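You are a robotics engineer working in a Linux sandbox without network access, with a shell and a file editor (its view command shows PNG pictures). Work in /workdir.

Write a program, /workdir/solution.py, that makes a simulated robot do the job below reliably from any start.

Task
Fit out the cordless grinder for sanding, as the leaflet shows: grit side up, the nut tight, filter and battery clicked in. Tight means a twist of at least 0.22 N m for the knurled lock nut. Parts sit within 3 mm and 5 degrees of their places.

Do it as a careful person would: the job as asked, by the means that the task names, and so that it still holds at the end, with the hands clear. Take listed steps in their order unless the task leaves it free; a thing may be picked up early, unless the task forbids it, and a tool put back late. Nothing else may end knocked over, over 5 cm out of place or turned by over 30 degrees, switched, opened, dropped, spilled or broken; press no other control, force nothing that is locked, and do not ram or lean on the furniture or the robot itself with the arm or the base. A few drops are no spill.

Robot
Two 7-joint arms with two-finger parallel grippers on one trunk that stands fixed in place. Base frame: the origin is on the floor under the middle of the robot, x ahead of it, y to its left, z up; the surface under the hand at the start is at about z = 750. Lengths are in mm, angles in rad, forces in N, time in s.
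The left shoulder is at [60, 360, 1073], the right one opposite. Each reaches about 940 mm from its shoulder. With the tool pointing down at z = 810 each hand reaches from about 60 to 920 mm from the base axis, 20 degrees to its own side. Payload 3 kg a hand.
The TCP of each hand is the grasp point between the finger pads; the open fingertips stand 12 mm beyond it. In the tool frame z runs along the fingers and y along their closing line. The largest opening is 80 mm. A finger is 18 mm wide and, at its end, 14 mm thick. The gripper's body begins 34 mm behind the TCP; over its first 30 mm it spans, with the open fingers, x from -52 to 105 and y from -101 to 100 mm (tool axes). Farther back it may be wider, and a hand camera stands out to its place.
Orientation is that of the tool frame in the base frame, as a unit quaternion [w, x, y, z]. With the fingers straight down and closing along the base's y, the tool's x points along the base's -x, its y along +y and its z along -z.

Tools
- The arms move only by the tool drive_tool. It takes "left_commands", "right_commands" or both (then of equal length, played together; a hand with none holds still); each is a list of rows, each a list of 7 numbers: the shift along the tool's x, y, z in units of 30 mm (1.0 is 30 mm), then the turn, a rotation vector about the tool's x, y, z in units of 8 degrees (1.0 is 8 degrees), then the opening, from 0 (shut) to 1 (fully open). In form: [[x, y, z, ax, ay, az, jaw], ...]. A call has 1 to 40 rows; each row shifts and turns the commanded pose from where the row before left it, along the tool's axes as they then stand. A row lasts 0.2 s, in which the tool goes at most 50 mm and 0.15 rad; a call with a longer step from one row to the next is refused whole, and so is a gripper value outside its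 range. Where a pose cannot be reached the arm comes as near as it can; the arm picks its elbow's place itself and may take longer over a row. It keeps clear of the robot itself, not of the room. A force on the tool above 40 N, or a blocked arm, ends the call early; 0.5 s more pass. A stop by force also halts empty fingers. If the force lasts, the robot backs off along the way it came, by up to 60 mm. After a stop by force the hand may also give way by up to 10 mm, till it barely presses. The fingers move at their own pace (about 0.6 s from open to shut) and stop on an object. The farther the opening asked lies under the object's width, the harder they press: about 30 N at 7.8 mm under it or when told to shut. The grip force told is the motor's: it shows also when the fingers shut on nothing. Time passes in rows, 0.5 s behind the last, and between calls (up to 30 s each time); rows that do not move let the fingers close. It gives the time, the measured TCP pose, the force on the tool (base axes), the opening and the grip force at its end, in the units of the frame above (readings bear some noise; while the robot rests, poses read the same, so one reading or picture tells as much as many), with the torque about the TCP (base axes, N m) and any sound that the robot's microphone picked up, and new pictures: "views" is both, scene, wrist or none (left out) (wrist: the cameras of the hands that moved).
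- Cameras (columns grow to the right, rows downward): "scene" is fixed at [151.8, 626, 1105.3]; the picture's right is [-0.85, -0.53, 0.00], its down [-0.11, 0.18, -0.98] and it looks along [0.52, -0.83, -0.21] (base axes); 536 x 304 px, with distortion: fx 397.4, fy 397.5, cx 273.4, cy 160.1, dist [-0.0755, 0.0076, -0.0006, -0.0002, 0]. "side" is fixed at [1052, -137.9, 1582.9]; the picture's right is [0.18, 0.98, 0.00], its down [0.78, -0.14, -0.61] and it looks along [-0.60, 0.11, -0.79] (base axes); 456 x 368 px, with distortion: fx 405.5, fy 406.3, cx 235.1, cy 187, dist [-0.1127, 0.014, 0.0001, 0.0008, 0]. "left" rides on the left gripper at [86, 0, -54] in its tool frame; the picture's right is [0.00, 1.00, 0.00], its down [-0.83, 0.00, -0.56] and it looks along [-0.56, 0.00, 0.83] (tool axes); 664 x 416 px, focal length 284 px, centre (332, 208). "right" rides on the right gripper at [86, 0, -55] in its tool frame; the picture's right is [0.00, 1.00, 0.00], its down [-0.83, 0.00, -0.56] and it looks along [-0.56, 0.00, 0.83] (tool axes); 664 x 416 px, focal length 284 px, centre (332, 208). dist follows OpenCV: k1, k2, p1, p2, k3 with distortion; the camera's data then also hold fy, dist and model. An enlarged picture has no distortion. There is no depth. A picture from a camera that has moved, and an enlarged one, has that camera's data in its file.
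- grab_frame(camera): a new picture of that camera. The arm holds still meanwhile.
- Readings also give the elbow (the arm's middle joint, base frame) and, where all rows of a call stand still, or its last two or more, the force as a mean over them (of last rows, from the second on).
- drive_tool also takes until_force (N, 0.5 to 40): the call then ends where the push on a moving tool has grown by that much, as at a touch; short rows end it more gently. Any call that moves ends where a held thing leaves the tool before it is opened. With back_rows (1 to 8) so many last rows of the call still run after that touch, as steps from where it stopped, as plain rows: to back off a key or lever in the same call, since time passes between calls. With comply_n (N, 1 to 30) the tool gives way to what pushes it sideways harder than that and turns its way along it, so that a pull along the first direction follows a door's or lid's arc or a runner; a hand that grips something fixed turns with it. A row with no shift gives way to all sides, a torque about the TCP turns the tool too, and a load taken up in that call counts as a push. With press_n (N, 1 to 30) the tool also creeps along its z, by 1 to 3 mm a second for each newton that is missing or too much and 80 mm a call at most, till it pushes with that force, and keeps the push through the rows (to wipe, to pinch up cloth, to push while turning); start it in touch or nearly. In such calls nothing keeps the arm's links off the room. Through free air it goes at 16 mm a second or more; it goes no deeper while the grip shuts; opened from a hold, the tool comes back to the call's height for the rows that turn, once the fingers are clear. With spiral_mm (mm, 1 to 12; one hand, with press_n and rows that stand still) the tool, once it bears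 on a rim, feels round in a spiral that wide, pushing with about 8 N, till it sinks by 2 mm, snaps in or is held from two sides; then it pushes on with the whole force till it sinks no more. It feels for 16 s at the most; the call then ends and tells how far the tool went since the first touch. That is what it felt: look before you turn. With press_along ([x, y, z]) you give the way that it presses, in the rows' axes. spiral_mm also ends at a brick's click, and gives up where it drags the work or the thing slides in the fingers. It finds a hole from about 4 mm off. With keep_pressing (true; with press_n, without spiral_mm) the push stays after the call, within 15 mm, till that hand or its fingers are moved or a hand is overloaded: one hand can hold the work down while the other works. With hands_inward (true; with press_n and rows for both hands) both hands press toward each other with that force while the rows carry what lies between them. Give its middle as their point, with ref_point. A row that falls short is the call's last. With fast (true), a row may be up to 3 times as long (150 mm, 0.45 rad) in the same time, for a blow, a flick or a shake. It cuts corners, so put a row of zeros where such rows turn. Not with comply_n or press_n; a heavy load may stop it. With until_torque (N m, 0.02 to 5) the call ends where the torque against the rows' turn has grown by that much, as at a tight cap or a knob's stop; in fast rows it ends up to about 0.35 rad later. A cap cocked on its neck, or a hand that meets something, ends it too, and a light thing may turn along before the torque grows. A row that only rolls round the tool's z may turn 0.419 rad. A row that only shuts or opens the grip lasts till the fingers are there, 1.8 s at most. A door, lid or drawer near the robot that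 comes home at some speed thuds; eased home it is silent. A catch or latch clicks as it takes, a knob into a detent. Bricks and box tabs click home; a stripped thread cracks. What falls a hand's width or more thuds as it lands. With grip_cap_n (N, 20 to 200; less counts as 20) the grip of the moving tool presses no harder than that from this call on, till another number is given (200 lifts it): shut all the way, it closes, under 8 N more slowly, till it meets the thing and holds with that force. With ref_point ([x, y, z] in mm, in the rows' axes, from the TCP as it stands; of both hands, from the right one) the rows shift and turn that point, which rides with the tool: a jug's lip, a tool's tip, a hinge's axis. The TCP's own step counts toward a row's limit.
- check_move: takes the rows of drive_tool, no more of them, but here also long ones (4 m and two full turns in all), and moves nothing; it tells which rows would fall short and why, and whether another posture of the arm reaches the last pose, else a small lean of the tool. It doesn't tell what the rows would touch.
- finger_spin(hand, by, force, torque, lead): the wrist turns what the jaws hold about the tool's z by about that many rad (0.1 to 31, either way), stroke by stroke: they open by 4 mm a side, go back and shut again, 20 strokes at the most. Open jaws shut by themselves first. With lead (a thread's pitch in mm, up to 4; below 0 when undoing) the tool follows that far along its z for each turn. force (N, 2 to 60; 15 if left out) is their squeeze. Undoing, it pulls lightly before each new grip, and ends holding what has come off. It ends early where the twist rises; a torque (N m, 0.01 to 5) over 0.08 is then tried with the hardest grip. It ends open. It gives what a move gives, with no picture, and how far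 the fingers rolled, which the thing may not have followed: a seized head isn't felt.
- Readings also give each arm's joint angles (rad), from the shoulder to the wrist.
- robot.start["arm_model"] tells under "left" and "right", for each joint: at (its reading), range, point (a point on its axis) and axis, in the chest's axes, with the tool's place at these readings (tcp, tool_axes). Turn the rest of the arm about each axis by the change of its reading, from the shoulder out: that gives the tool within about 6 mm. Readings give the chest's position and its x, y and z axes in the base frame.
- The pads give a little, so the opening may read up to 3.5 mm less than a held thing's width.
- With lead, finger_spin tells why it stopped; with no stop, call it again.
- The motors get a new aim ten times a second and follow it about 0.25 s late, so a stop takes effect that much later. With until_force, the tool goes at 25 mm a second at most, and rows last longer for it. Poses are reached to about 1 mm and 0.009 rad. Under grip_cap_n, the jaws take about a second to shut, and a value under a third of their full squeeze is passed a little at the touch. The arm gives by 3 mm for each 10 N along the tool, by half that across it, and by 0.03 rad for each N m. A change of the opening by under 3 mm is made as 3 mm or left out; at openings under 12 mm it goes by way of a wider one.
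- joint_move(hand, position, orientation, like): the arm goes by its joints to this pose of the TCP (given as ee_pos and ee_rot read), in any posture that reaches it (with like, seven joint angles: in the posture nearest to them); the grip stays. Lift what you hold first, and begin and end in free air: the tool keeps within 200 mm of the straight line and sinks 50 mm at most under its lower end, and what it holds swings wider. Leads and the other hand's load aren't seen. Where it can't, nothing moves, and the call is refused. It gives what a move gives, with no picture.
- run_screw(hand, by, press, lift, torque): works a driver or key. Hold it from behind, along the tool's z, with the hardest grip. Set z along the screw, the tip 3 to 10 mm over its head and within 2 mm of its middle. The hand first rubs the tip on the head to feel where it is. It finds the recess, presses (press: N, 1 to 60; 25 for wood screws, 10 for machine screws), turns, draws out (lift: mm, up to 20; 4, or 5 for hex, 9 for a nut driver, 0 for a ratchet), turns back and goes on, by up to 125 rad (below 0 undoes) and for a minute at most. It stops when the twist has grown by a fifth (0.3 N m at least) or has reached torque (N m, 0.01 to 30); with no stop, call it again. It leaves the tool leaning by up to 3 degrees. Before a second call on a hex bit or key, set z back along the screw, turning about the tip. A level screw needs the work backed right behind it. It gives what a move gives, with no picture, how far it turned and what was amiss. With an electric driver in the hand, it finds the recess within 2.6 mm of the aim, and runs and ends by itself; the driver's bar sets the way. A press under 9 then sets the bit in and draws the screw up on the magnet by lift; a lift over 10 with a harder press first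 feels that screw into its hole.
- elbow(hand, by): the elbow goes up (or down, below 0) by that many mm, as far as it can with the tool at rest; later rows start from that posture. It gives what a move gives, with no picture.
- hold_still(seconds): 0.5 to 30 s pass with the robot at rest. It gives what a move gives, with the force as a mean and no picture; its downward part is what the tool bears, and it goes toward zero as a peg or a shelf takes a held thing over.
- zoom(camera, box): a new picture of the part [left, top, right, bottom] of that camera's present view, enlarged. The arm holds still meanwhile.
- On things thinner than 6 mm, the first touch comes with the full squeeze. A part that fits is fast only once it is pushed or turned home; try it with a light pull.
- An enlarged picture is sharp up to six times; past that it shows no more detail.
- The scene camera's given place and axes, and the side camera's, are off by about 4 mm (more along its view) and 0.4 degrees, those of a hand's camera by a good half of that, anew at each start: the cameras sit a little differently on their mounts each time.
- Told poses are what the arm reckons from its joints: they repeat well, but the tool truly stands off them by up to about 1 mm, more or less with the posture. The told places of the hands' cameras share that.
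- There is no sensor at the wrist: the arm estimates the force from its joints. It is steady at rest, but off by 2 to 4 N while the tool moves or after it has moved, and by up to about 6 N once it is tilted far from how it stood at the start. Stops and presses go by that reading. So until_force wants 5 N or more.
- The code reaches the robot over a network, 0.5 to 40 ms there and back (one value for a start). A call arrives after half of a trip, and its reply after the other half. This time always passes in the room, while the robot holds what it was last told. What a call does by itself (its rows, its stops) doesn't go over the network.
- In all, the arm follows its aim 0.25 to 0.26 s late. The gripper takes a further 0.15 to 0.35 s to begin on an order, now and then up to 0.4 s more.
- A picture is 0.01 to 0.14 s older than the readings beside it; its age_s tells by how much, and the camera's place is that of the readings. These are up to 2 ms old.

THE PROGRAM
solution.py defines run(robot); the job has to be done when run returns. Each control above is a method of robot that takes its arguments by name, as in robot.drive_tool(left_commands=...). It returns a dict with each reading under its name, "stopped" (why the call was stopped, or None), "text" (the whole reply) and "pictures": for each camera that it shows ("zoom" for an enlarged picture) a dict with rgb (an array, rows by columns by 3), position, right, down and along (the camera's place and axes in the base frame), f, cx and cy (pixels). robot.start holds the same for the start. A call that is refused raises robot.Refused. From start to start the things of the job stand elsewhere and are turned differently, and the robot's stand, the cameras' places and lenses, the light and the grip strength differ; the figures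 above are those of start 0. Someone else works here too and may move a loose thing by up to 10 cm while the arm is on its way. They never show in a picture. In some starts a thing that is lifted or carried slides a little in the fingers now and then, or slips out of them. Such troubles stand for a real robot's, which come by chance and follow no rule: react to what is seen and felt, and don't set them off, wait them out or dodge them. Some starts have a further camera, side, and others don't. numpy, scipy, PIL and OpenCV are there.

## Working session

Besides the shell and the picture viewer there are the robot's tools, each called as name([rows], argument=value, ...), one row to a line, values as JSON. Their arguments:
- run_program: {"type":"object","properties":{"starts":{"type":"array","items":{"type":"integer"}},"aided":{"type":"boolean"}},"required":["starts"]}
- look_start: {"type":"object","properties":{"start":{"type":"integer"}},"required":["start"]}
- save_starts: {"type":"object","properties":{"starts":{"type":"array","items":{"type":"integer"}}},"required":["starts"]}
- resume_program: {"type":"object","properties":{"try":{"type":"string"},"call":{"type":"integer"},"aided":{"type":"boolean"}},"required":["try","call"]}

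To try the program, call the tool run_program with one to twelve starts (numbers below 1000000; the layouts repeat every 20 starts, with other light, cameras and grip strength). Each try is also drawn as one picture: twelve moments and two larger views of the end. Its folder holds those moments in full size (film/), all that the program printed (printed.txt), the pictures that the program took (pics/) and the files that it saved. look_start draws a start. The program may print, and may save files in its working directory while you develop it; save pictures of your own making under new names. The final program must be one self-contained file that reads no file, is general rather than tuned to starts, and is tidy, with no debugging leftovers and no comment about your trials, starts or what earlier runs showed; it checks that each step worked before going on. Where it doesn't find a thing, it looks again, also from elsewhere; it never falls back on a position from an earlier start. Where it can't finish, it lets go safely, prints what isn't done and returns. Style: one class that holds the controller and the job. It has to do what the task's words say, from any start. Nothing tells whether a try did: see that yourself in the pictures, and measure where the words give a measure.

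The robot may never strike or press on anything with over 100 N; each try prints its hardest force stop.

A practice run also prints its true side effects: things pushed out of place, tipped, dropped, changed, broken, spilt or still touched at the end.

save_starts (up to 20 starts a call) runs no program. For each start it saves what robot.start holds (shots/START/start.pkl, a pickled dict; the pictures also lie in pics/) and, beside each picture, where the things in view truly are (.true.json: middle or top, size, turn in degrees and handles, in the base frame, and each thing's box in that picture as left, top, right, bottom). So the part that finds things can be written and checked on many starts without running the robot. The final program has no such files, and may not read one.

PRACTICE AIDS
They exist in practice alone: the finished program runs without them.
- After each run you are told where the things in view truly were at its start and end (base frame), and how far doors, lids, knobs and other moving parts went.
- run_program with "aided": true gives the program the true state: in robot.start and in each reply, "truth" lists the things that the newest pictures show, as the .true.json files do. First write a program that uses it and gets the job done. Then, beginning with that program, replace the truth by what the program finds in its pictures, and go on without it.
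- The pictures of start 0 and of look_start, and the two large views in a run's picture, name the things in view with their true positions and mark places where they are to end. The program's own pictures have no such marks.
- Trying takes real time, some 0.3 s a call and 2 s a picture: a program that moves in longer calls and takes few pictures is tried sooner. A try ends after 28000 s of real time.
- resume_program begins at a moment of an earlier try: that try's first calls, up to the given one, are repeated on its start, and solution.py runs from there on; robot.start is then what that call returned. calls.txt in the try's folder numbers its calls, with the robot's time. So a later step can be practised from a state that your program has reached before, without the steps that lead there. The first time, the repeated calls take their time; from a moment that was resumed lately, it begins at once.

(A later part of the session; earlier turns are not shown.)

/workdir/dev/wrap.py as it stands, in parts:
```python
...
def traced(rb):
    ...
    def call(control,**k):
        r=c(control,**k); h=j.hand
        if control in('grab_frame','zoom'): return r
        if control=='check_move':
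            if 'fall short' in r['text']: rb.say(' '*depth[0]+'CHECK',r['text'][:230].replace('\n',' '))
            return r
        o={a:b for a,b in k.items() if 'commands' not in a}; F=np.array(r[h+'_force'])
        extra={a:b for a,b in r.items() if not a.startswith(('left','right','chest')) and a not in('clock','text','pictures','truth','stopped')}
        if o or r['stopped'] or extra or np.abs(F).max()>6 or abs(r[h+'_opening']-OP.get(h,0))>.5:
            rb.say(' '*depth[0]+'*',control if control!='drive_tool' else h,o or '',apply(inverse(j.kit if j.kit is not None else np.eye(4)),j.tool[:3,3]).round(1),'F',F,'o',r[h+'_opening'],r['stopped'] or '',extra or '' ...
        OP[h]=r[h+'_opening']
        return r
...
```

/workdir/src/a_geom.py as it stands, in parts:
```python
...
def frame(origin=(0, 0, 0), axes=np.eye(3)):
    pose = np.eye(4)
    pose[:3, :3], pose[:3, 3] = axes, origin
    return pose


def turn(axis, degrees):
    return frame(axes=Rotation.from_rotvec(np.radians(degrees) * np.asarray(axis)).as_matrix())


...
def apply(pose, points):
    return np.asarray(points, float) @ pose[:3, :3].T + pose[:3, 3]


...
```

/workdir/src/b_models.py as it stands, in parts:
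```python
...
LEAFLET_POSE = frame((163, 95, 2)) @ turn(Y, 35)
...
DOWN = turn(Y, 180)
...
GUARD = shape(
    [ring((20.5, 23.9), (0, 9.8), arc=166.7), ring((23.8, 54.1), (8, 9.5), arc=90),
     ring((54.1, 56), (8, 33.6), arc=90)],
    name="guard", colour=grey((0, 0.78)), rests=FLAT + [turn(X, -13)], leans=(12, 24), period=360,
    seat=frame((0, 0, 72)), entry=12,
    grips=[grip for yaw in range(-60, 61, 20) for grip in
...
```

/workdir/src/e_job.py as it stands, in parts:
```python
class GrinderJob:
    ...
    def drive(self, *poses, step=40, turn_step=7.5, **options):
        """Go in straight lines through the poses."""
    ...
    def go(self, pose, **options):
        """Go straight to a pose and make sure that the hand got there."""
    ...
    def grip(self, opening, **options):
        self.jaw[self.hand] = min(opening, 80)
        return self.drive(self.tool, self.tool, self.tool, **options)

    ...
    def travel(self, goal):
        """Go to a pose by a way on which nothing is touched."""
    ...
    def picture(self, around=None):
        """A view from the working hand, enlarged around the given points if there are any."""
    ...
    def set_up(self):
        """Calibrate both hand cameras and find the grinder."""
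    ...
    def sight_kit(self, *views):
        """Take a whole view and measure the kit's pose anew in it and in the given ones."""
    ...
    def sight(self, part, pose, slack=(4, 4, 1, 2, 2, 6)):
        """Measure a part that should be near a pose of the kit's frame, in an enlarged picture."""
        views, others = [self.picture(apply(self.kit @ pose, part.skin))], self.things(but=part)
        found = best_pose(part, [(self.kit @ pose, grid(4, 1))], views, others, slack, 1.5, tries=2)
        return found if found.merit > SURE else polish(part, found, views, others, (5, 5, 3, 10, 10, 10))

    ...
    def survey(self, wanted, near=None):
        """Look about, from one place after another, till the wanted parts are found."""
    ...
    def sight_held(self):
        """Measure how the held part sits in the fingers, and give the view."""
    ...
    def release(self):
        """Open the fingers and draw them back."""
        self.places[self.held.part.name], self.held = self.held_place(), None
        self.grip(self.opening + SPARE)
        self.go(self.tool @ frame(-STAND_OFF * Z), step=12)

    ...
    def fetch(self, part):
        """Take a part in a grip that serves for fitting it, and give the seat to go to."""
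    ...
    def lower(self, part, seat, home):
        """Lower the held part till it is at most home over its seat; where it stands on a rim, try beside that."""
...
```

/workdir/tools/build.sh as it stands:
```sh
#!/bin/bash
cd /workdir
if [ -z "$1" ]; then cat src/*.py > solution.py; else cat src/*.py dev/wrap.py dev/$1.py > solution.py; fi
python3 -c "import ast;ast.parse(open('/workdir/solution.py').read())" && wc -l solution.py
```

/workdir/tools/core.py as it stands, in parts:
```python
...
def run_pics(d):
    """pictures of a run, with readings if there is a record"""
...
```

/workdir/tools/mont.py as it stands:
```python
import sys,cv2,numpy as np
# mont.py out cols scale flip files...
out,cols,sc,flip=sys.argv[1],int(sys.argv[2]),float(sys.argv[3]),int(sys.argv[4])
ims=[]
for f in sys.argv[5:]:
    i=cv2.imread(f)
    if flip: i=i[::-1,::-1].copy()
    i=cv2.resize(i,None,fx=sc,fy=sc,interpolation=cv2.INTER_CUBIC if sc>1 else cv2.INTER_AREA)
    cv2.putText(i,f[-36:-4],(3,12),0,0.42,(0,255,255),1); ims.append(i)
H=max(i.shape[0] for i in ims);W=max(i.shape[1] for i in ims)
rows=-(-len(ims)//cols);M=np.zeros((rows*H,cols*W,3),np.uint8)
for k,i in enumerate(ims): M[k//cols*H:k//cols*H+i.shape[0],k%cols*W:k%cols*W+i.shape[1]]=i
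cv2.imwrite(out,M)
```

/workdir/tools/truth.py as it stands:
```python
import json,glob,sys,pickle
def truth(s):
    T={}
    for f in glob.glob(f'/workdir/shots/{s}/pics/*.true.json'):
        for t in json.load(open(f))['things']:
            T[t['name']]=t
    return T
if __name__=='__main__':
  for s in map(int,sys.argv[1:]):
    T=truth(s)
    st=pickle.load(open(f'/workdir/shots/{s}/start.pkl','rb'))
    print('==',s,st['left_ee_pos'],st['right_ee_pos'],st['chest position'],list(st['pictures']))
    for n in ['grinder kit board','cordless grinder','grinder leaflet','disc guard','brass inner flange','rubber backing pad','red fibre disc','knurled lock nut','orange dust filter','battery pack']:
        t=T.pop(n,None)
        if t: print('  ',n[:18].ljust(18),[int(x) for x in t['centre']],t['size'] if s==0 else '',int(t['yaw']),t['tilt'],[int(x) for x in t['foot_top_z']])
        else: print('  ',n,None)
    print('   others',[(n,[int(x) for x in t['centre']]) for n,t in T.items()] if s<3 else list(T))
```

run_program(starts=[14,0], aided=true)

```text
start 14: the program ran to its end; ended at 172 s after 145 calls; force stops 0; side effects: none; picture: runs/010_start14/film.png
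truly, at the start (base frame, mm): disc guard middle [672.0, 233.0, 785.0], turned 148.0 degrees; brass inner flange middle [489.0, -238.0, 772.0], turned 59.0 degrees; rubber backing pad middle [715.0, 50.0, 803.0], turned -90.0 degrees; red fibre disc middle [715.0, -85.0, 805.0], turned -90.0 degrees; knurled lock nut middle [633.0, -200.0, 774.0], turned 155.0 degrees; orange dust filter middle [710.0, -235.0, 792.0], turned -90.0 degrees; battery pack middle [565.0, 197.0, 806.0], turned -90.0 degrees; glue spreader middle [575.0, 605.0, 1021.0], turned -65.0 degrees; used sanding disc middle [535.0, 455.0, 851.0], turned -90.0 degrees; grinder pad middle [535.0, 455.0, 844.0], turned to 0.0 degrees (shut 0.0, open 360.0); cordless grinder middle [604.0, -21.0, 833.0], turned -90.0 degrees; cut-off glue bottle middle [575.0, 605.0, 885.0], turned -90.0 degrees; angle grinder middle [656.0, 455.0, 786.0], turned 180.0 degrees; flat file middle [605.0, 375.0, 752.0], turned 3.0 degrees; grinder switch middle [633.0, 489.0, 780.0], slid to 0.0 (shut 0.0, open 11.0); grinder kit board middle [720.0, -35.0, 785.0], turned -90.0 degrees
truly, at the end (base frame, mm): disc guard middle [606.0, -108.0, 858.0], turned -89.0 degrees; brass inner flange middle [605.0, -130.0, 856.0], turned 51.0 degrees; rubber backing pad middle [715.0, 50.0, 803.0], turned -90.0 degrees; red fibre disc middle [715.0, -85.0, 805.0], turned -90.0 degrees; knurled lock nut middle [633.0, -200.0, 774.0], turned 155.0 degrees; orange dust filter middle [605.0, 21.0, 831.0], turned -90.0 degrees; battery pack middle [605.0, 96.0, 822.0], turned -90.0 degrees; cordless grinder middle [604.0, -20.0, 832.0], turned -90.0 degrees; grinder kit board middle [720.0, -35.0, 785.0], turned -90.0 degrees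; grinder leaflet middle [866.0, -35.0, 901.0], turned -90.0 degrees; flat file middle [605.0, 375.0, 752.0], turned 3.0 degrees; used sanding disc middle [535.0, 455.0, 851.0], turned -90.0 degrees; grinder pad middle [535.0, 455.0, 844.0], turned to 0.0 degrees (shut 0.0, open 360.0); angle grinder middle [656.0, 455.0, 786.0], turned 180.0 degrees; cut-off glue bottle middle [575.0, 605.0, 885.0], turned -90.0 degrees; grinder switch middle [633.0, 489.0, 780.0], slid to 0.0 (shut 0.0, open 11.0)
truly, parts that move: grinder pad turns from 0 (shut) to 360 (open) degrees: 0 at the start, 0 to 0 on the way, 0 at the end; grinder switch slides from 0 (shut) to 11 (open) mm: 0 at the start, 0 to 0 on the way, 0 at the end

start 0: the program ran to its end; ended at 147 s after 118 calls; force stops 0; side effects: none; picture: runs/010_start0/film.png
truly, at the start (base frame, mm): disc guard middle [710.0, 147.0, 785.0], turned -90.0 degrees; brass inner flange middle [466.0, -22.0, 764.0], turned 73.0 degrees; rubber backing pad middle [715.0, 0.0, 803.0], turned -90.0 degrees; red fibre disc middle [715.0, -135.0, 805.0], turned -90.0 degrees; knurled lock nut middle [642.0, -319.0, 774.0], turned 103.0 degrees; orange dust filter middle [710.0, -285.0, 793.0], turned -90.0 degrees; battery pack middle [576.0, 182.0, 792.0], turned 100.0 degrees; used sanding disc middle [535.0, 405.0, 851.0], turned -90.0 degrees; grinder pad middle [535.0, 405.0, 844.0], turned to 0.0 degrees (shut 0.0, open 360.0); flat file middle [605.0, 325.0, 752.0], turned 3.0 degrees; angle grinder middle [656.0, 405.0, 786.0], turned 180.0 degrees; cordless grinder middle [604.0, -71.0, 833.0], turned -90.0 degrees; laminate chip middle [390.0, -365.0, 751.0], turned -30.0 degrees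; cut-off glue bottle middle [575.0, 555.0, 885.0], turned -90.0 degrees; grinder kit board middle [720.0, -85.0, 785.0], turned -90.0 degrees; grinder leaflet middle [866.0, -85.0, 901.0], turned -90.0 degrees
truly, at the end (base frame, mm): disc guard middle [606.0, -158.0, 858.0], turned -89.0 degrees; brass inner flange middle [514.0, -20.0, 772.0], turned -100.0 degrees; rubber backing pad middle [715.0, 0.0, 803.0], turned -90.0 degrees; red fibre disc middle [715.0, -135.0, 805.0], turned -90.0 degrees; knurled lock nut middle [642.0, -319.0, 774.0], turned 103.0 degrees; orange dust filter middle [710.0, -285.0, 793.0], turned -90.0 degrees; battery pack middle [576.0, 182.0, 792.0], turned 102.0 degrees; cordless grinder middle [604.0, -70.0, 833.0], turned -90.0 degrees; grinder kit board middle [720.0, -85.0, 785.0], turned -90.0 degrees; grinder leaflet middle [866.0, -85.0, 901.0], turned -90.0 degrees; flat file middle [605.0, 325.0, 752.0], turned 3.0 degrees; laminate chip middle [390.0, -365.0, 751.0], turned -30.0 degrees; grinder pad middle [535.0, 405.0, 844.0], turned to 0.0 degrees (shut 0.0, open 360.0); used sanding disc middle [535.0, 405.0, 851.0], turned -90.0 degrees; laminate chip middle [720.0, -400.0, 751.0], turned 50.0 degrees; angle grinder middle [656.0, 405.0, 786.0], turned 180.0 degrees
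truly, parts that move: grinder pad turns from 0 (shut) to 360 (open) degrees: 0 at the start, 0 to 0 on the way, 0 at the end
Traceback (most recent call last):
  File "solution.py", line 1163, in run
    try: main(rb)
         ~~~~^^^^
  File "solution.py", line 1216, in main
    f(p); j.fitted.append(p.name); j.sight_kit(); r=j.sight(p,j.places[p.name],(4,4,4,4,4,6)); j.places[p.name]=inverse(j.kit)@r.pose
    ~^^^
  File "solution.py", line 1180, in g
    try: r=f(*a,**k)
           ~^^^^^^^^
  File "solution.py", line 1119, in slide_on
    self.lower(part, self.fetch(part), 2)
                     ~~~~~~~~~~^^^^^^
  File "solution.py", line 1180, in g
    try: r=f(*a,**k)
           ~^^^^^^^^
  File "solution.py", line 1086, in fetch
    raise RuntimeError(f"no grip serves for fitting the {part.name}")
RuntimeError: no grip serves for fitting the flange
```

```bash
cd /workdir && cat > tools/lg.sh <<'E'
#!/bin/bash
# lg.sh run [from-pattern]
sed -e 's/\([^] ]\)  */\1 /g; s/\[ /[/g; s/ \]/]/g; s/ -> $//; s/\]  */] /g' /workdir/runs/$1/log.txt | cut -c1-${W:-210}
E
chmod +x tools/lg.sh; tools/lg.sh 010_start14 | grep -v -E "travel|height_over|take_stock|line_up"
```

```text
[0] set_up -> (8s)
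[1] * left [539.3 190.5 1109.4] F [-1. 0.7 -1.6] o 79.9 
[4] * right [540.3 -190.2 1110.5] F [1.9 1.3 -0.5] o 79.9 
[6] survey [battery,guard,flange,filter] -> (61s)
[6] look_at [20. 370. 0.] -> view (5s)
[10] sight_kit -> moved [-0.48 0.14 1.37] kit <[605.4 -130.4 768.7] [0.1 0.1 -0.]>
[11] sight fibre disc <[110. 45. 36.] [0. 0. 0.]> -> <[109. 47.3 35.9] [-0.1 -0.1 -1.4]> m0.94 n175
[12] search battery view -> <[-40.7 330.9 37.4] [-0.4 0.3 -0.1]> (8s)
[13] search guard view -> <[51.8 372.6 -0.8] [-0.2 -0.3 -121.7]> (8s)
[14] search flange view -> None
[14] search filter view -> None
[14] search lock nut view -> None (20s)
[23] look_at [-20. -90. 0.] -> view (4s)
[27] sight_kit -> moved [0.82 1.2 -0.51] kit <[607.1 -129.6 768.2] [-0. -0.1 -0.1]>
[28] search flange view -> <[-117. -109.1 4.4] [-0.3 0.2 1.6]>
[29] search filter view -> <[104.2 -106.1 -0.4] [0. -0.2 -179.9]> (6s)
[30] search lock nut view -> <[26.8 -71.1 6.2] [-0.1 -0.1 2.]> (4s)
[31] slide_on guard -> (46s)
[31] fetch guard -> <[0. 0. 72.] [0. 0. 0.]> (17s)
[31] plan_fitting guard -> {hand=left grip={pose=<[18.8 51.7 26.3] [31.3 177.3 -0.]> width=4 cost=0.50 fits=True} target=<[0. 0. 72.] [0. 0. 0.]>}
[31] take guard {hand=left grip={pose=<[18.8 51.7 26.3] [31.3 177.3 -0.]> width=4 cost=0.50 fits=True} target=<[0. 0. 72.] [0. 0. 0.]>} -> (16s)
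[35] sight_kit -> moved [-2.07 -0.34 -0.] kit <[605. -129.9 767.3] [0.1 -0.1 -0.1]>
[36] sight guard <[51.8 372.6 -0.8] [-0.2 -0.3 -121.7]> -> <[51.7 372. 0.] [-0. 0. -121.4]> m0.95 n426
[38] * left [89.1 331.2 71.7] F [-1.8 1.3 0.4] o 18.0 
[39] * left {'until_force': 9} [86. 328.7 27.1] F [0.6 0.2 0.5] o 18.0 
[40] * left [86.1 328.8 26.8] F [0.8 -0.3 0.7] o 2.0 
[41] sight_held -> in hand <[4.7 -54.7 26.6] [-23.1 -178.1 0.4]> at <[55.3 374.1 24.6] [0.4 -0.3 -126.5]> m0.84
[42] lower guard <[0. 0. 72.] [0. 0. 0.]> 2 -> (23s)
[47] sight_held -> in hand <[4.8 -54.7 26.4] [-23.2 -178. 0.5]> at <[-0.9 0.7 102.] [0.1 -0. 0.1]> m0.96
[48] sight_kit view -> moved [0.62 0.74 1.29] kit <[605.5 -129.7 768.9] [-0.2 0. 0.]>
[50] sight_held -> in hand <[5.1 -54.4 26.7] [-23.2 -178. 0.6]> at <[1.1 -0.2 88.] [-0. 0. 0.5]> m0.95
[51] sight_kit view -> moved [0.05 0.64 0.13] kit <[605.6 -128.9 769.] [-0.1 0. 0.]>
[54] * left {'until_force': 7} [18.6 51.2 97.9] F [0.7 0.8 -0.3] o 2.0 
[54] sight_held -> in hand <[5.4 -54.6 26.7] [-23. -177.9 0.5]> at <[-0.5 -0.3 71.4] [0. 0. -0.2]> m0.95
[55] release -> (6s)
[56] * left [18.6 51.2 97.8] F [0.6 1.1 0.8] o 16.0 
[57] sight_kit -> moved [-0.33 0.33 -0.57] kit <[605.2 -128.6 768.4] [-0.1 0. -0.1]>
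[58] sight guard <[-0.5 -0.3 71.4] [0. 0. -0.2]> [4,4,4,4] -> <[0.6 -0.3 77.2] [-13. 3.8 0.3]> m0.95 n380
[59] slide_on flange -> (56s)
[59] fetch flange -> <[0. 0. 88.5] [0. 0. 0.]> (22s)
[59] plan_fitting flange -> {hand=left grip={pose=<[0. 0. 9.] [142.8 109.6 -0.]> width=30 cost=0.00 fits=True} target=<[0. 0. 88.5] [0. 0. 0.]>} (4s)
[59] take flange {hand=left grip={pose=<[0. 0. 9.] [142.8 109.6 -0.]> width=30 cost=0.00 fits=True} target=<[0. 0. 88.5] [0. 0. 0.]>} -> (18s)
[61] * left [18.4 51.4 173.4] F [-0.6 0.2 -0.7] o 79.9 
[64] sight_kit -> moved [0. 0. 0.] kit <[605.2 -128.6 768.4] [-0.1 0. -0.1]>
[65] sight flange <[-117. -109.1 4.4] [-0.3 0.2 1.6]> -> <[-115.4 -109.4 3.9] [0.1 -0.2 0.4]> m0.97 n119
[67] * left [-116.7 -109.6 58.6] F [-1.4 0.8 0.3] o 43.9 
[68] * left {'until_force': 9} [-115. -109. 12.9] F [-1.3 0.5 0.1] o 43.9 
[69] * left [-115. -109. 13.] F [-1.4 0.5 0.2] o 27.4 
[70] sight_held -> in hand <[-0.5 0.2 8.4] [-142.4 -109.8 -0.2]> at <[-115.8 -110.3 29.1] [0.3 -0.2 0.4]> m0.98
[71] lower flange <[0. 0. 88.5] [0. 0. 0.]> 2 -> (27s)
[75] sight_held -> in hand <[-0.3 0.2 8.5] [-142.2 -109.6 0.2]> at <[-0.2 -0.2 141.5] [0.4 -0.2 -0.2]> m0.98
[76] sight_kit view -> moved [0.41 -0.42 -0.77] kit <[605.8 -128.8 767.7] [-0. -0. 0.]>
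[78] sight_held -> in hand <[-0.4 0.6 8.4] [-142.3 -109.7 0.1]> at <[-0.2 0.6 126.8] [-0.1 0.1 0.4]> m0.98
[79] sight_kit view -> moved [0.4 -0.81 0.23] kit <[606.2 -129.8 767.9] [-0.1 -0. 0.]>
[81] sight_held -> in hand <[-0.3 0.5 8.4] [-142.2 -109.7 0.1]> at <[0.4 -0. 127.8] [-0.1 0.1 -0.2]> m0.98
[82] sight_kit view -> moved [0.15 0.29 -0.02] kit <[606.2 -129.4 767.9] [-0.1 0. 0.]>
[85] * left {'until_force': 7} [-0. 0.5 97.9] F [-1. -0.5 2.3] o 27.4 
[85] sight_held -> in hand <[-0.4 0.2 8.4] [-141.9 -109.4 1.]> at <[0.1 -0. 89.5] [0.7 -0.1 -0.1]> m0.96
[86] release -> (7s)
[87] * left [-0.2 0.6 97.] F [-0.2 -0.3 0.7] o 41.2 
[88] sight_kit -> moved [-0.34 0.13 -1.14] kit <[605.9 -129.1 766.7] [0. 0. -0.]>
[89] sight flange <[0.1 -0. 89.5] [0.7 -0.1 -0.1]> [4,4,4,4] -> <[0.3 -0.9 89.9] [-0.7 0.4 -0.1]> m0.97 n106
[90] click_in filter -> (59s)
[90] fetch filter -> <[0. 150. 35.5] [0. 0. 180.]> (19s)
[90] plan_fitting filter -> {hand=right grip={pose=<[-0. 0. 50.] [127.3 127.3 -0.]> width=8 cost=0.00 fits=True} target=<[0. 150. 35.5] [0. 0. 180.]>}
[90] take filter {hand=right grip={pose=<[-0. 0. 50.] [127.3 127.3 -0.]> width=8 cost=0.00 fits=True} target=<[0. 150. 35.5] [0. 0. 180.]>} -> (18s)
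[95] sight_kit -> moved [-1.32 -0.16 0.62] kit <[604.9 -128.9 767.3] [0.1 -0.1 -0.1]>
[96] sight filter <[104.2 -106.1 -0.4] [0. -0.2 -179.9]> -> <[105.2 -105. -0.3] [-0.2 -0.6 179.9]> m0.98 n246
[98] * right [106.5 -105. 95.1] F [0.8 0.7 -0.4] o 22.0 
[99] * right {'until_force': 9} [104.8 -105.9 49.4] F [1.5 1.5 2.4] o 22.0 
[100] * right [104.9 -106.2 49.6] F [1.7 1.1 3.8] o 7.4 
[101] sight_held -> in hand <[-0.9 0.2 49.5] [126.8 127.3 -0.1]> at <[104.6 -104.4 24.4] [-0. -0.9 179.6]> m0.96
[102] lower filter <[0. 150. 35.5] [0. 0. 180.]> 12 -> (23s)
[107] sight_held -> in hand <[-0.6 -0. 49.7] [127.1 127.3 -0.1]> at <[0.8 149.6 85.5] [0.2 -0.4 -179.8]> m0.96
[108] sight_kit view -> moved [-0.23 0.59 0.28] kit <[605.1 -128.6 768.] [-0. -0.2 -0.]>
[110] sight_held -> in hand <[-0.5 0.3 49.5] [126.9 127.4 -0.1]> at <[-0.6 149.8 71.7] [0.1 0.1 180.]> m0.96
[111] sight_kit view -> moved [-0.13 0.24 -0.17] kit <[604.9 -128.3 767.8] [-0. -0.1 -0.1]>
[114] * right {'until_force': 7} [0.3 149.3 89.1] F [0.4 0.7 1.6] o 7.4 stopped in row 18 (right hand): the force on the tool changed by as much as was asked; the commanded pose now lies on the row's line, as f
[114] sight_held -> in hand <[-0.9 0.1 49.7] [126.8 127.4 0.3]> at <[0.3 150.1 39.3] [-0.1 -0.5 179.9]> m0.97
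[116] * right {'until_force': 28} [0.1 148.9 87.5] F [-1.7 -2.3 1.7] o 7.4 stopped in row 15 (right hand): the force on the tool changed by as much as was asked; the commanded pose now lies on the row's line, a
[116] release -> (6s)
[117] * right [-0. 148.9 87.6] F [1. 1.4 0.] o 21.4 
[118] sight_kit -> moved [0.27 0.15 -0.46] kit <[604.9 -128.2 767.5] [-0.1 -0.1 -0.1]>
[119] sight filter <[0.2 150. 37.7] [-0.3 -1. 179.9]> [4,4,4,4] -> <[0.1 149.7 38.3] [-0.4 -0.7 179.9]> m0.97 n220
[120] click_in battery -> (51s)
[120] fetch battery -> <[0. 228.5 54.] [0. 0. 0.]> (13s)
[120] plan_fitting battery -> {hand=right grip={pose=<[-0. -0. 22.3] [-127.3 127.3 0.]> width=56 cost=0.00 fits=True} target=<[0. 228.5 54.] [0. 0. 0.]>}
[120] take battery {hand=right grip={pose=<[-0. -0. 22.3] [-127.3 127.3 0.]> width=56 cost=0.00 fits=True} target=<[0. 228.5 54.] [0. 0. 0.]>} -> (13s)
[122] * right [-39.9 330.9 103.3] F [1.2 0.5 -0.2] o 79.9 
[122] sight_kit -> moved [-0.05 -1.88 0.09] kit <[604.7 -130. 766.8] [0. -0.1 -0.1]>
[123] sight battery <[-40.7 330.9 37.4] [-0.4 0.3 -0.1]> -> <[-40.7 331.2 37.8] [0.1 -0. -0.2]> m0.93 n206
[125] * right [-39.9 332.9 103.3] F [1.4 1.3 0.5] o 70.0 
[126] * right {'until_force': 9} [-40.9 330.7 60.3] F [1.4 1.4 1.] o 70.0 
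[127] * right [-40.8 330.8 60.3] F [2.2 1.2 0.9] o 56.0 
[128] sight_held -> in hand <[-0.1 -0.3 22.] [-127.2 127.3 0.7]> at <[-40.6 331.1 62.6] [-0.3 -0.1 -0.]> m0.92
[129] lower battery <[0. 228.5 54.] [0. 0. 0.]> 12 -> (20s)
[131] sight_held -> in hand <[-0.2 -0. 21.8] [126.6 -127.8 -0.7]> at <[-0.6 228.2 128.4] [-0.2 -0.1 0.7]> m0.96
[132] sight_kit view -> moved [-0.47 1. 0.19] kit <[604.3 -129.1 767.2] [-0. -0.1 -0.1]>
[134] sight_held -> in hand <[0.1 0. 21.8] [126.3 -127.6 -1.3]> at <[0.3 228.7 113.9] [-0.6 -0.2 0.2]> m0.95
[135] sight_kit view -> moved [0.22 -0.1 -0.09] kit <[604.5 -129.1 766.9] [0.1 -0.1 -0.1]>
[138] * right {'until_force': 7} [0.1 229.8 77.7] F [0.5 0.6 1.7] o 56.0 
[138] sight_held -> in hand <[1.1 -0.1 21.8] [126.2 -125.9 -2.8]> at <[0.1 229.2 55.9] [-1.2 0.1 -0.1]> m0.95
[140] * right {'until_force': 28} [-0. 229.4 76.3] F [-5.6 -4. 25.6] o 56.0 {'heard': 'snap'}
[140] release -> (7s)
[141] * right [-0. 229.4 76.3] F [1.8 1.2 1.2] o 70.0 
[143] sight_kit -> moved [-0.03 0.38 0.3] kit <[604.4 -128.7 767.2] [0.1 -0.1 -0.1]>
[144] sight battery <[0. 229.1 54.5] [-0.3 0. -0.]> [4,4,4,4] -> <[-0. 229.5 54.] [1.4 -0. -0.1]> m0.98 n117
[145] real 288 s, in calls 240
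```

```bash
cd /workdir && W=700 tools/lg.sh 010_start14 | grep -E "^\[11[46]\] \*"; tools/lg.sh 010_start0 | grep -E "plan_f|move_aside|take |\*|sight |set_down" | cut -c1-170 | sed -n 8,40p; python3 tools/mont.py /tmp/m.png 2 1.2 1 $(python3 - <<'E'
exec(open('/workdir/tools/core.py').read())
print(*[q.file for q in run_pics('runs/010_start14') if q.call in(51,55,59,120)])
E
)
```

```text
[114] * right {'until_force': 7} [0.3 149.3 89.1] F [0.4 0.7 1.6] o 7.4 stopped in row 18 (right hand): the force on the tool changed by as much as was asked; the commanded pose now lies on the row's line, as far along as the tool got {'stopped in row 18 (right hand)': "the force on the tool changed by as much as was asked; the commanded pose now lies on the row's line, as far along as the tool got"}
[116] * right {'until_force': 28} [0.1 148.9 87.5] F [-1.7 -2.3 1.7] o 7.4 stopped in row 15 (right hand): the force on the tool changed by as much as was asked; the commanded pose now lies on the row's line, as far along as the tool got {'heard': 'snap', 'stopped in row 15 (right hand)': "the force on the tool changed by as much as was asked; the commanded pose now lies on the row's line, as far along as the tool got"}
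[38] sight guard <[105.6 309.8 -0.1] [-0.2 -0.2 -0.]> -> <[105.3 310.1 -0.6] [-0.1 -0. -0.]> m0.92 n401
[40] * left [105.7 364.8 71.7] F [2.1 -0.2 1.7] o 17.5 
[41] * left {'until_force': 9} [105.8 365.4 26.1] F [2. -0.7 3.] o 17.5 
[42] * left [105.6 365.1 26.3] F [1.6 -1. 2.2] o 4.3 
[56] * left {'until_force': 7} [0.9 56.2 98.1] F [-0.5 -0.1 1.1] o 4.0 
[58] * left [0.9 56.4 98.1] F [2.1 -2.1 0.9] o 18.2 
[60] sight guard <[-0.1 0.1 72.5] [-0.2 0.3 -0.2]> [4,4,4,4] -> <[0.7 0.4 77.6] [-13. 3.8 0.3]> m0.94 n368
[61] plan_fitting flange
[61] move_aside flange -> (49s)
[61] take flange {hand=left grip={pose=<[0.3 -0.1 10.9] [-175. 23. 23.]> width=30 cost=1.50 fits=False} target=<[-92. 160. 4.5] [-0. -0. -150.]>} -> (20s)
[63] * left [-87.7 108.4 143.5] F [0.2 -1.5 0.9] o 79.5 
[66] sight flange <[-139.5 157.6 -3.5] [-6.6 -56.2 4.8]> -> <[-138.2 158.1 -3.2] [-6.3 -56.1 5.2]> m0.97 n125
[68] * left [-177.4 158.4 35.8] F [0.9 0. 1.7] o 43.6 
[69] * left {'until_force': 9} [-146.9 158.5 3.2] F [1.8 -1.1 2.2] o 43.6 
[70] * left [-147. 158.7 3.1] F [1.9 -1.2 2.3] o 27.1 
[72] set_down <[-92. 160. 4.5] [-0. -0. -150.]> -> (22s)
[81] * left {'until_force': 7} [-92.4 159.7 18.3] F [0.5 0.9 4.2] o 27.1 
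[82] * left [-92.5 159.7 18.3] F [0.9 -0.2 0.4] o 40.9 
[84] plan_fitting flange
[84] move_aside flange -> (24s)
[84] take flange {hand=left grip={pose=<[0. -0. 9.] [-173.9 46.6 0.]> width=30 cost=0.00 fits=True} target=<[-92. 160. 4.5] [-0. -0. -150.]>} -> (13s)
[86] * left [-93.6 159.5 59.8] F [0.9 -1.6 1.1] o 79.9 
[87] sight flange <[-92.1 159.8 5.4] [-0.1 -0.3 -150.2]> -> <[-92. 160.1 5.3] [-1.2 0.2 -152.4]> m0.97 n130
[89] * left [-93.6 160. 59.8] F [1.2 -1.5 1.4] o 43.9 
[90] * left {'until_force': 9} [-91.3 159.8 14.] F [0.6 -0.5 0.8] o 43.9 
[91] * left [-91.3 159.8 14.] F [0.6 -0.4 0.9] o 29.0 
[93] set_down <[-92. 160. 4.5] [-0. -0. -150.]> -> (10s)
[99] * left {'until_force': 7} [-90.6 159.8 14.1] F [3.6 -1.4 5.4] o 29.0 
[100] * left [-90.5 159.8 14.1] F [2.4 -1.7 1.6] o 42.9 
[101] plan_fitting flange
[101] move_aside flange -> (24s)
[101] take flange {hand=left grip={pose=<[0. -0. 9.] [-173.9 46.6 0.]> width=30 cost=0.00 fits=True} target=<[-92. 160. 4.5] [-0. -0. -150.]>} -> (12s)
[103] * left [-91.2 158.9 59.8] F [1. -1.7 0.9] o 79.9 
```

View /tmp/m.png

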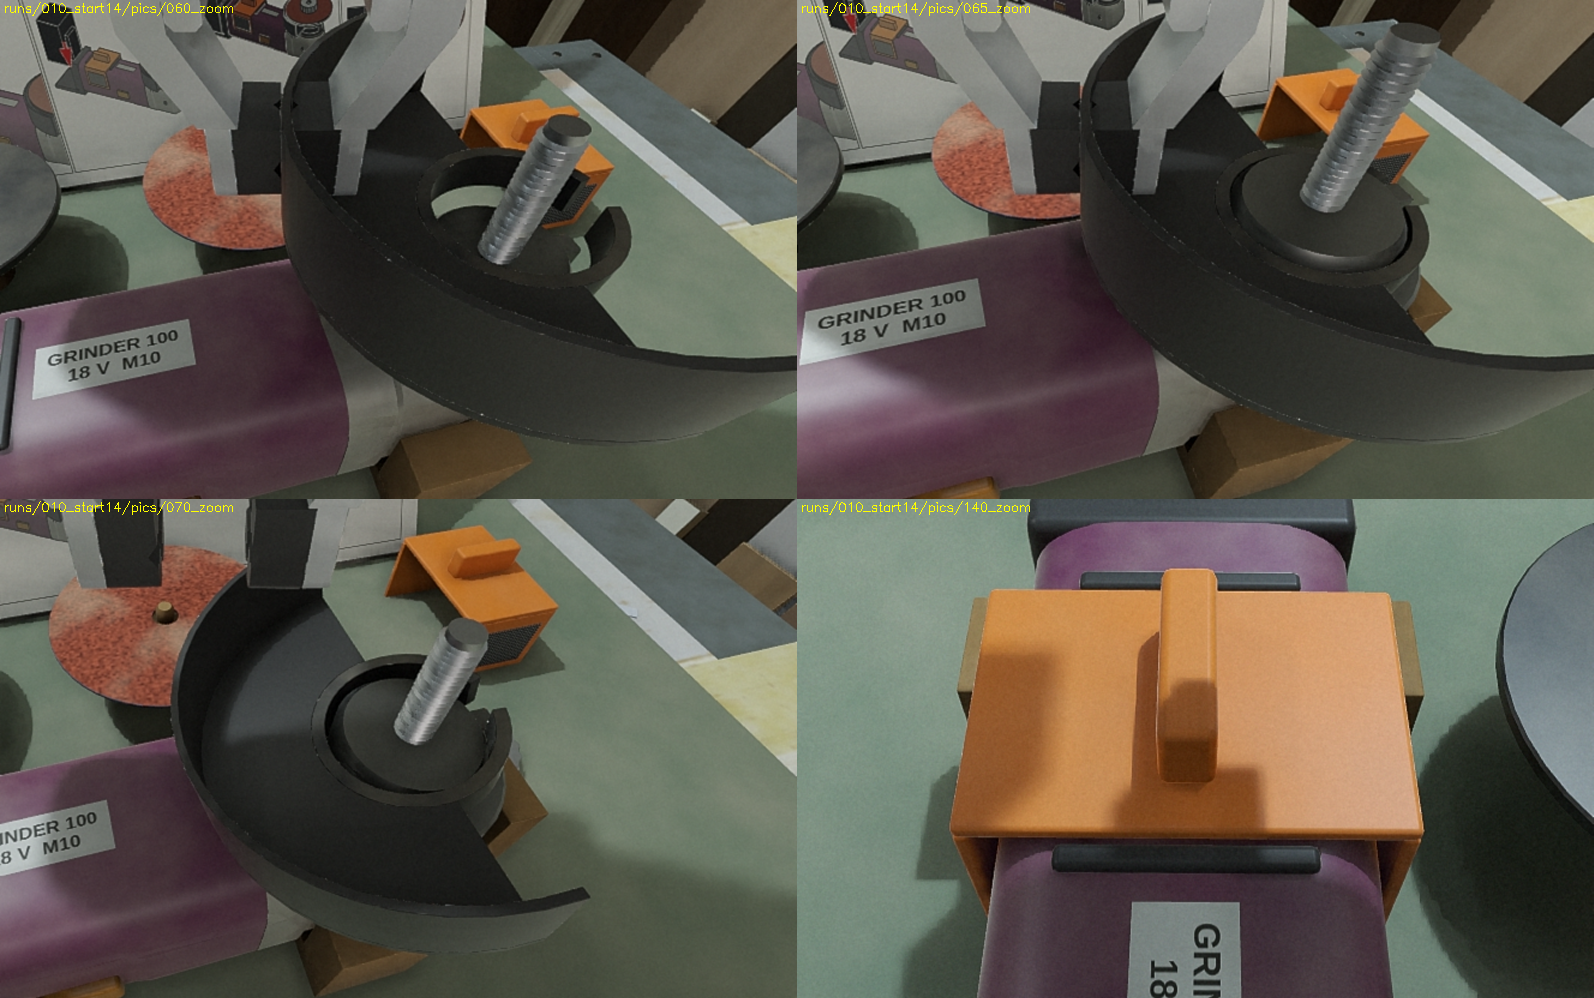

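```bash
cd /workdir && cat > dev/m_b.py <<'E'
def main(rb):
    j=traced(rb); j.set_up(); j.survey([GUARD])
    for y in (240,130):
      for u in (50,130):
        j.picture(apply(j.kit@LEAFLET_POSE,[(0,y-95-60,u-40),(0,y-95+60,u+40)]))
    seat=j.fetch(GUARD); j.lower(GUARD,seat,2)
    T=j.tool
    for d in (1,2,4,6,9):
        j.drive(frame(-d*Z)@T,step=1); j.sight_held()
    j.drive(T); j.sight_held()
    j.release(); j.sight_kit(); r=j.sight(GUARD,GUARD.seat,(4,4,4,4,4,6))
    j.grip(0)
    P=j.kit@frame((0,-27,84+12))@turn(Z,-90)@DOWN
    j.travel(frame(30*Z)@P); j.drive(frame(-12*Z)@P,step=1,until_force=28); j.sight(GUARD,GUARD.seat,(4,4,4,4,4,6))
    j.go(frame(30*Z)@P,step=3); j.sight(GUARD,GUARD.seat,(4,4,4,4,4,6))
    j.hand='left'; j.travel(frame((560,100,1100))@turn(Y,-25)@DOWN); j.grip(80)
    for y in (200,-10):
      for u in (80,240):
        j.picture(apply(j.kit@LEAFLET_POSE,[(0,y-95+a*100,u+b*70) for a in(-1,1) for b in(-1,1)]))
E
sed -i "s/and a not in('clock','text','pictures','truth','stopped')}/and not a.startswith('stopped') and a not in('clock','text','pictures','truth')}/; s/r\['stopped'\] or '',extra or '')/extra or '',(r['stopped'] or '').replace('the force on the tool changed by as much as was asked','TOUCH').split('; the commanded')[0])/" dev/wrap.py; tools/build.sh m_b
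```

```text
1231 solution.py
```

run_program(starts=[13], aided=true)

```text
start 13: the program ran to its end; ended at 82 s after 78 calls; force stops 0; side effects: none; picture: runs/011_start13/film.png
truly, at the start (base frame, mm): disc guard middle [710.0, 247.0, 785.0], turned -90.0 degrees; brass inner flange middle [438.0, -175.0, 754.0], turned 7.0 degrees; rubber backing pad middle [715.0, 100.0, 803.0], turned -90.0 degrees; red fibre disc middle [715.0, -35.0, 805.0], turned -90.0 degrees; knurled lock nut middle [620.0, -162.0, 774.0], turned -69.0 degrees; orange dust filter middle [710.0, -185.0, 792.0], turned -90.0 degrees; battery pack middle [565.0, 247.0, 806.0], turned -90.0 degrees; used sanding disc middle [535.0, 505.0, 851.0], turned -90.0 degrees; grinder pad middle [535.0, 505.0, 844.0], turned to 0.0 degrees (shut 0.0, open 360.0); cordless grinder middle [604.0, 29.0, 833.0], turned -90.0 degrees; angle grinder middle [656.0, 505.0, 786.0], turned 180.0 degrees; flat file middle [605.0, 425.0, 752.0], turned 3.0 degrees; grinder switch middle [633.0, 539.0, 780.0], slid to 0.0 (shut 0.0, open 11.0); cut-off glue bottle middle [575.0, 655.0, 885.0], turned -90.0 degrees; laminate chip middle [720.0, -300.0, 751.0], turned 50.0 degrees; grinder kit board middle [720.0, 15.0, 785.0], turned -90.0 degrees
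truly, at the end (base frame, mm): disc guard middle [605.0, -59.0, 858.0], turned -89.0 degrees; brass inner flange middle [438.0, -175.0, 754.0], turned 7.0 degrees; rubber backing pad middle [715.0, 99.0, 803.0], turned -90.0 degrees; red fibre disc middle [715.0, -36.0, 805.0], turned -90.0 degrees; knurled lock nut middle [620.0, -163.0, 774.0], turned -69.0 degrees; orange dust filter middle [710.0, -186.0, 793.0], turned -90.0 degrees; battery pack middle [565.0, 246.0, 806.0], turned -90.0 degrees; cordless grinder middle [604.0, 29.0, 832.0], turned -90.0 degrees; grinder kit board middle [720.0, 14.0, 785.0], turned -90.0 degrees; grinder leaflet middle [866.0, 14.0, 901.0], turned -90.0 degrees; laminate chip middle [390.0, -265.0, 751.0], turned -30.0 degrees
truly, parts that move: grinder pad turns from 0 (shut) to 360 (open) degrees: 0 at the start, 0 to 0 on the way, 0 at the end; grinder switch slides from 0 (shut) to 11 (open) mm: 0 at the start, 0 to 0 on the way, 0 at the end
```

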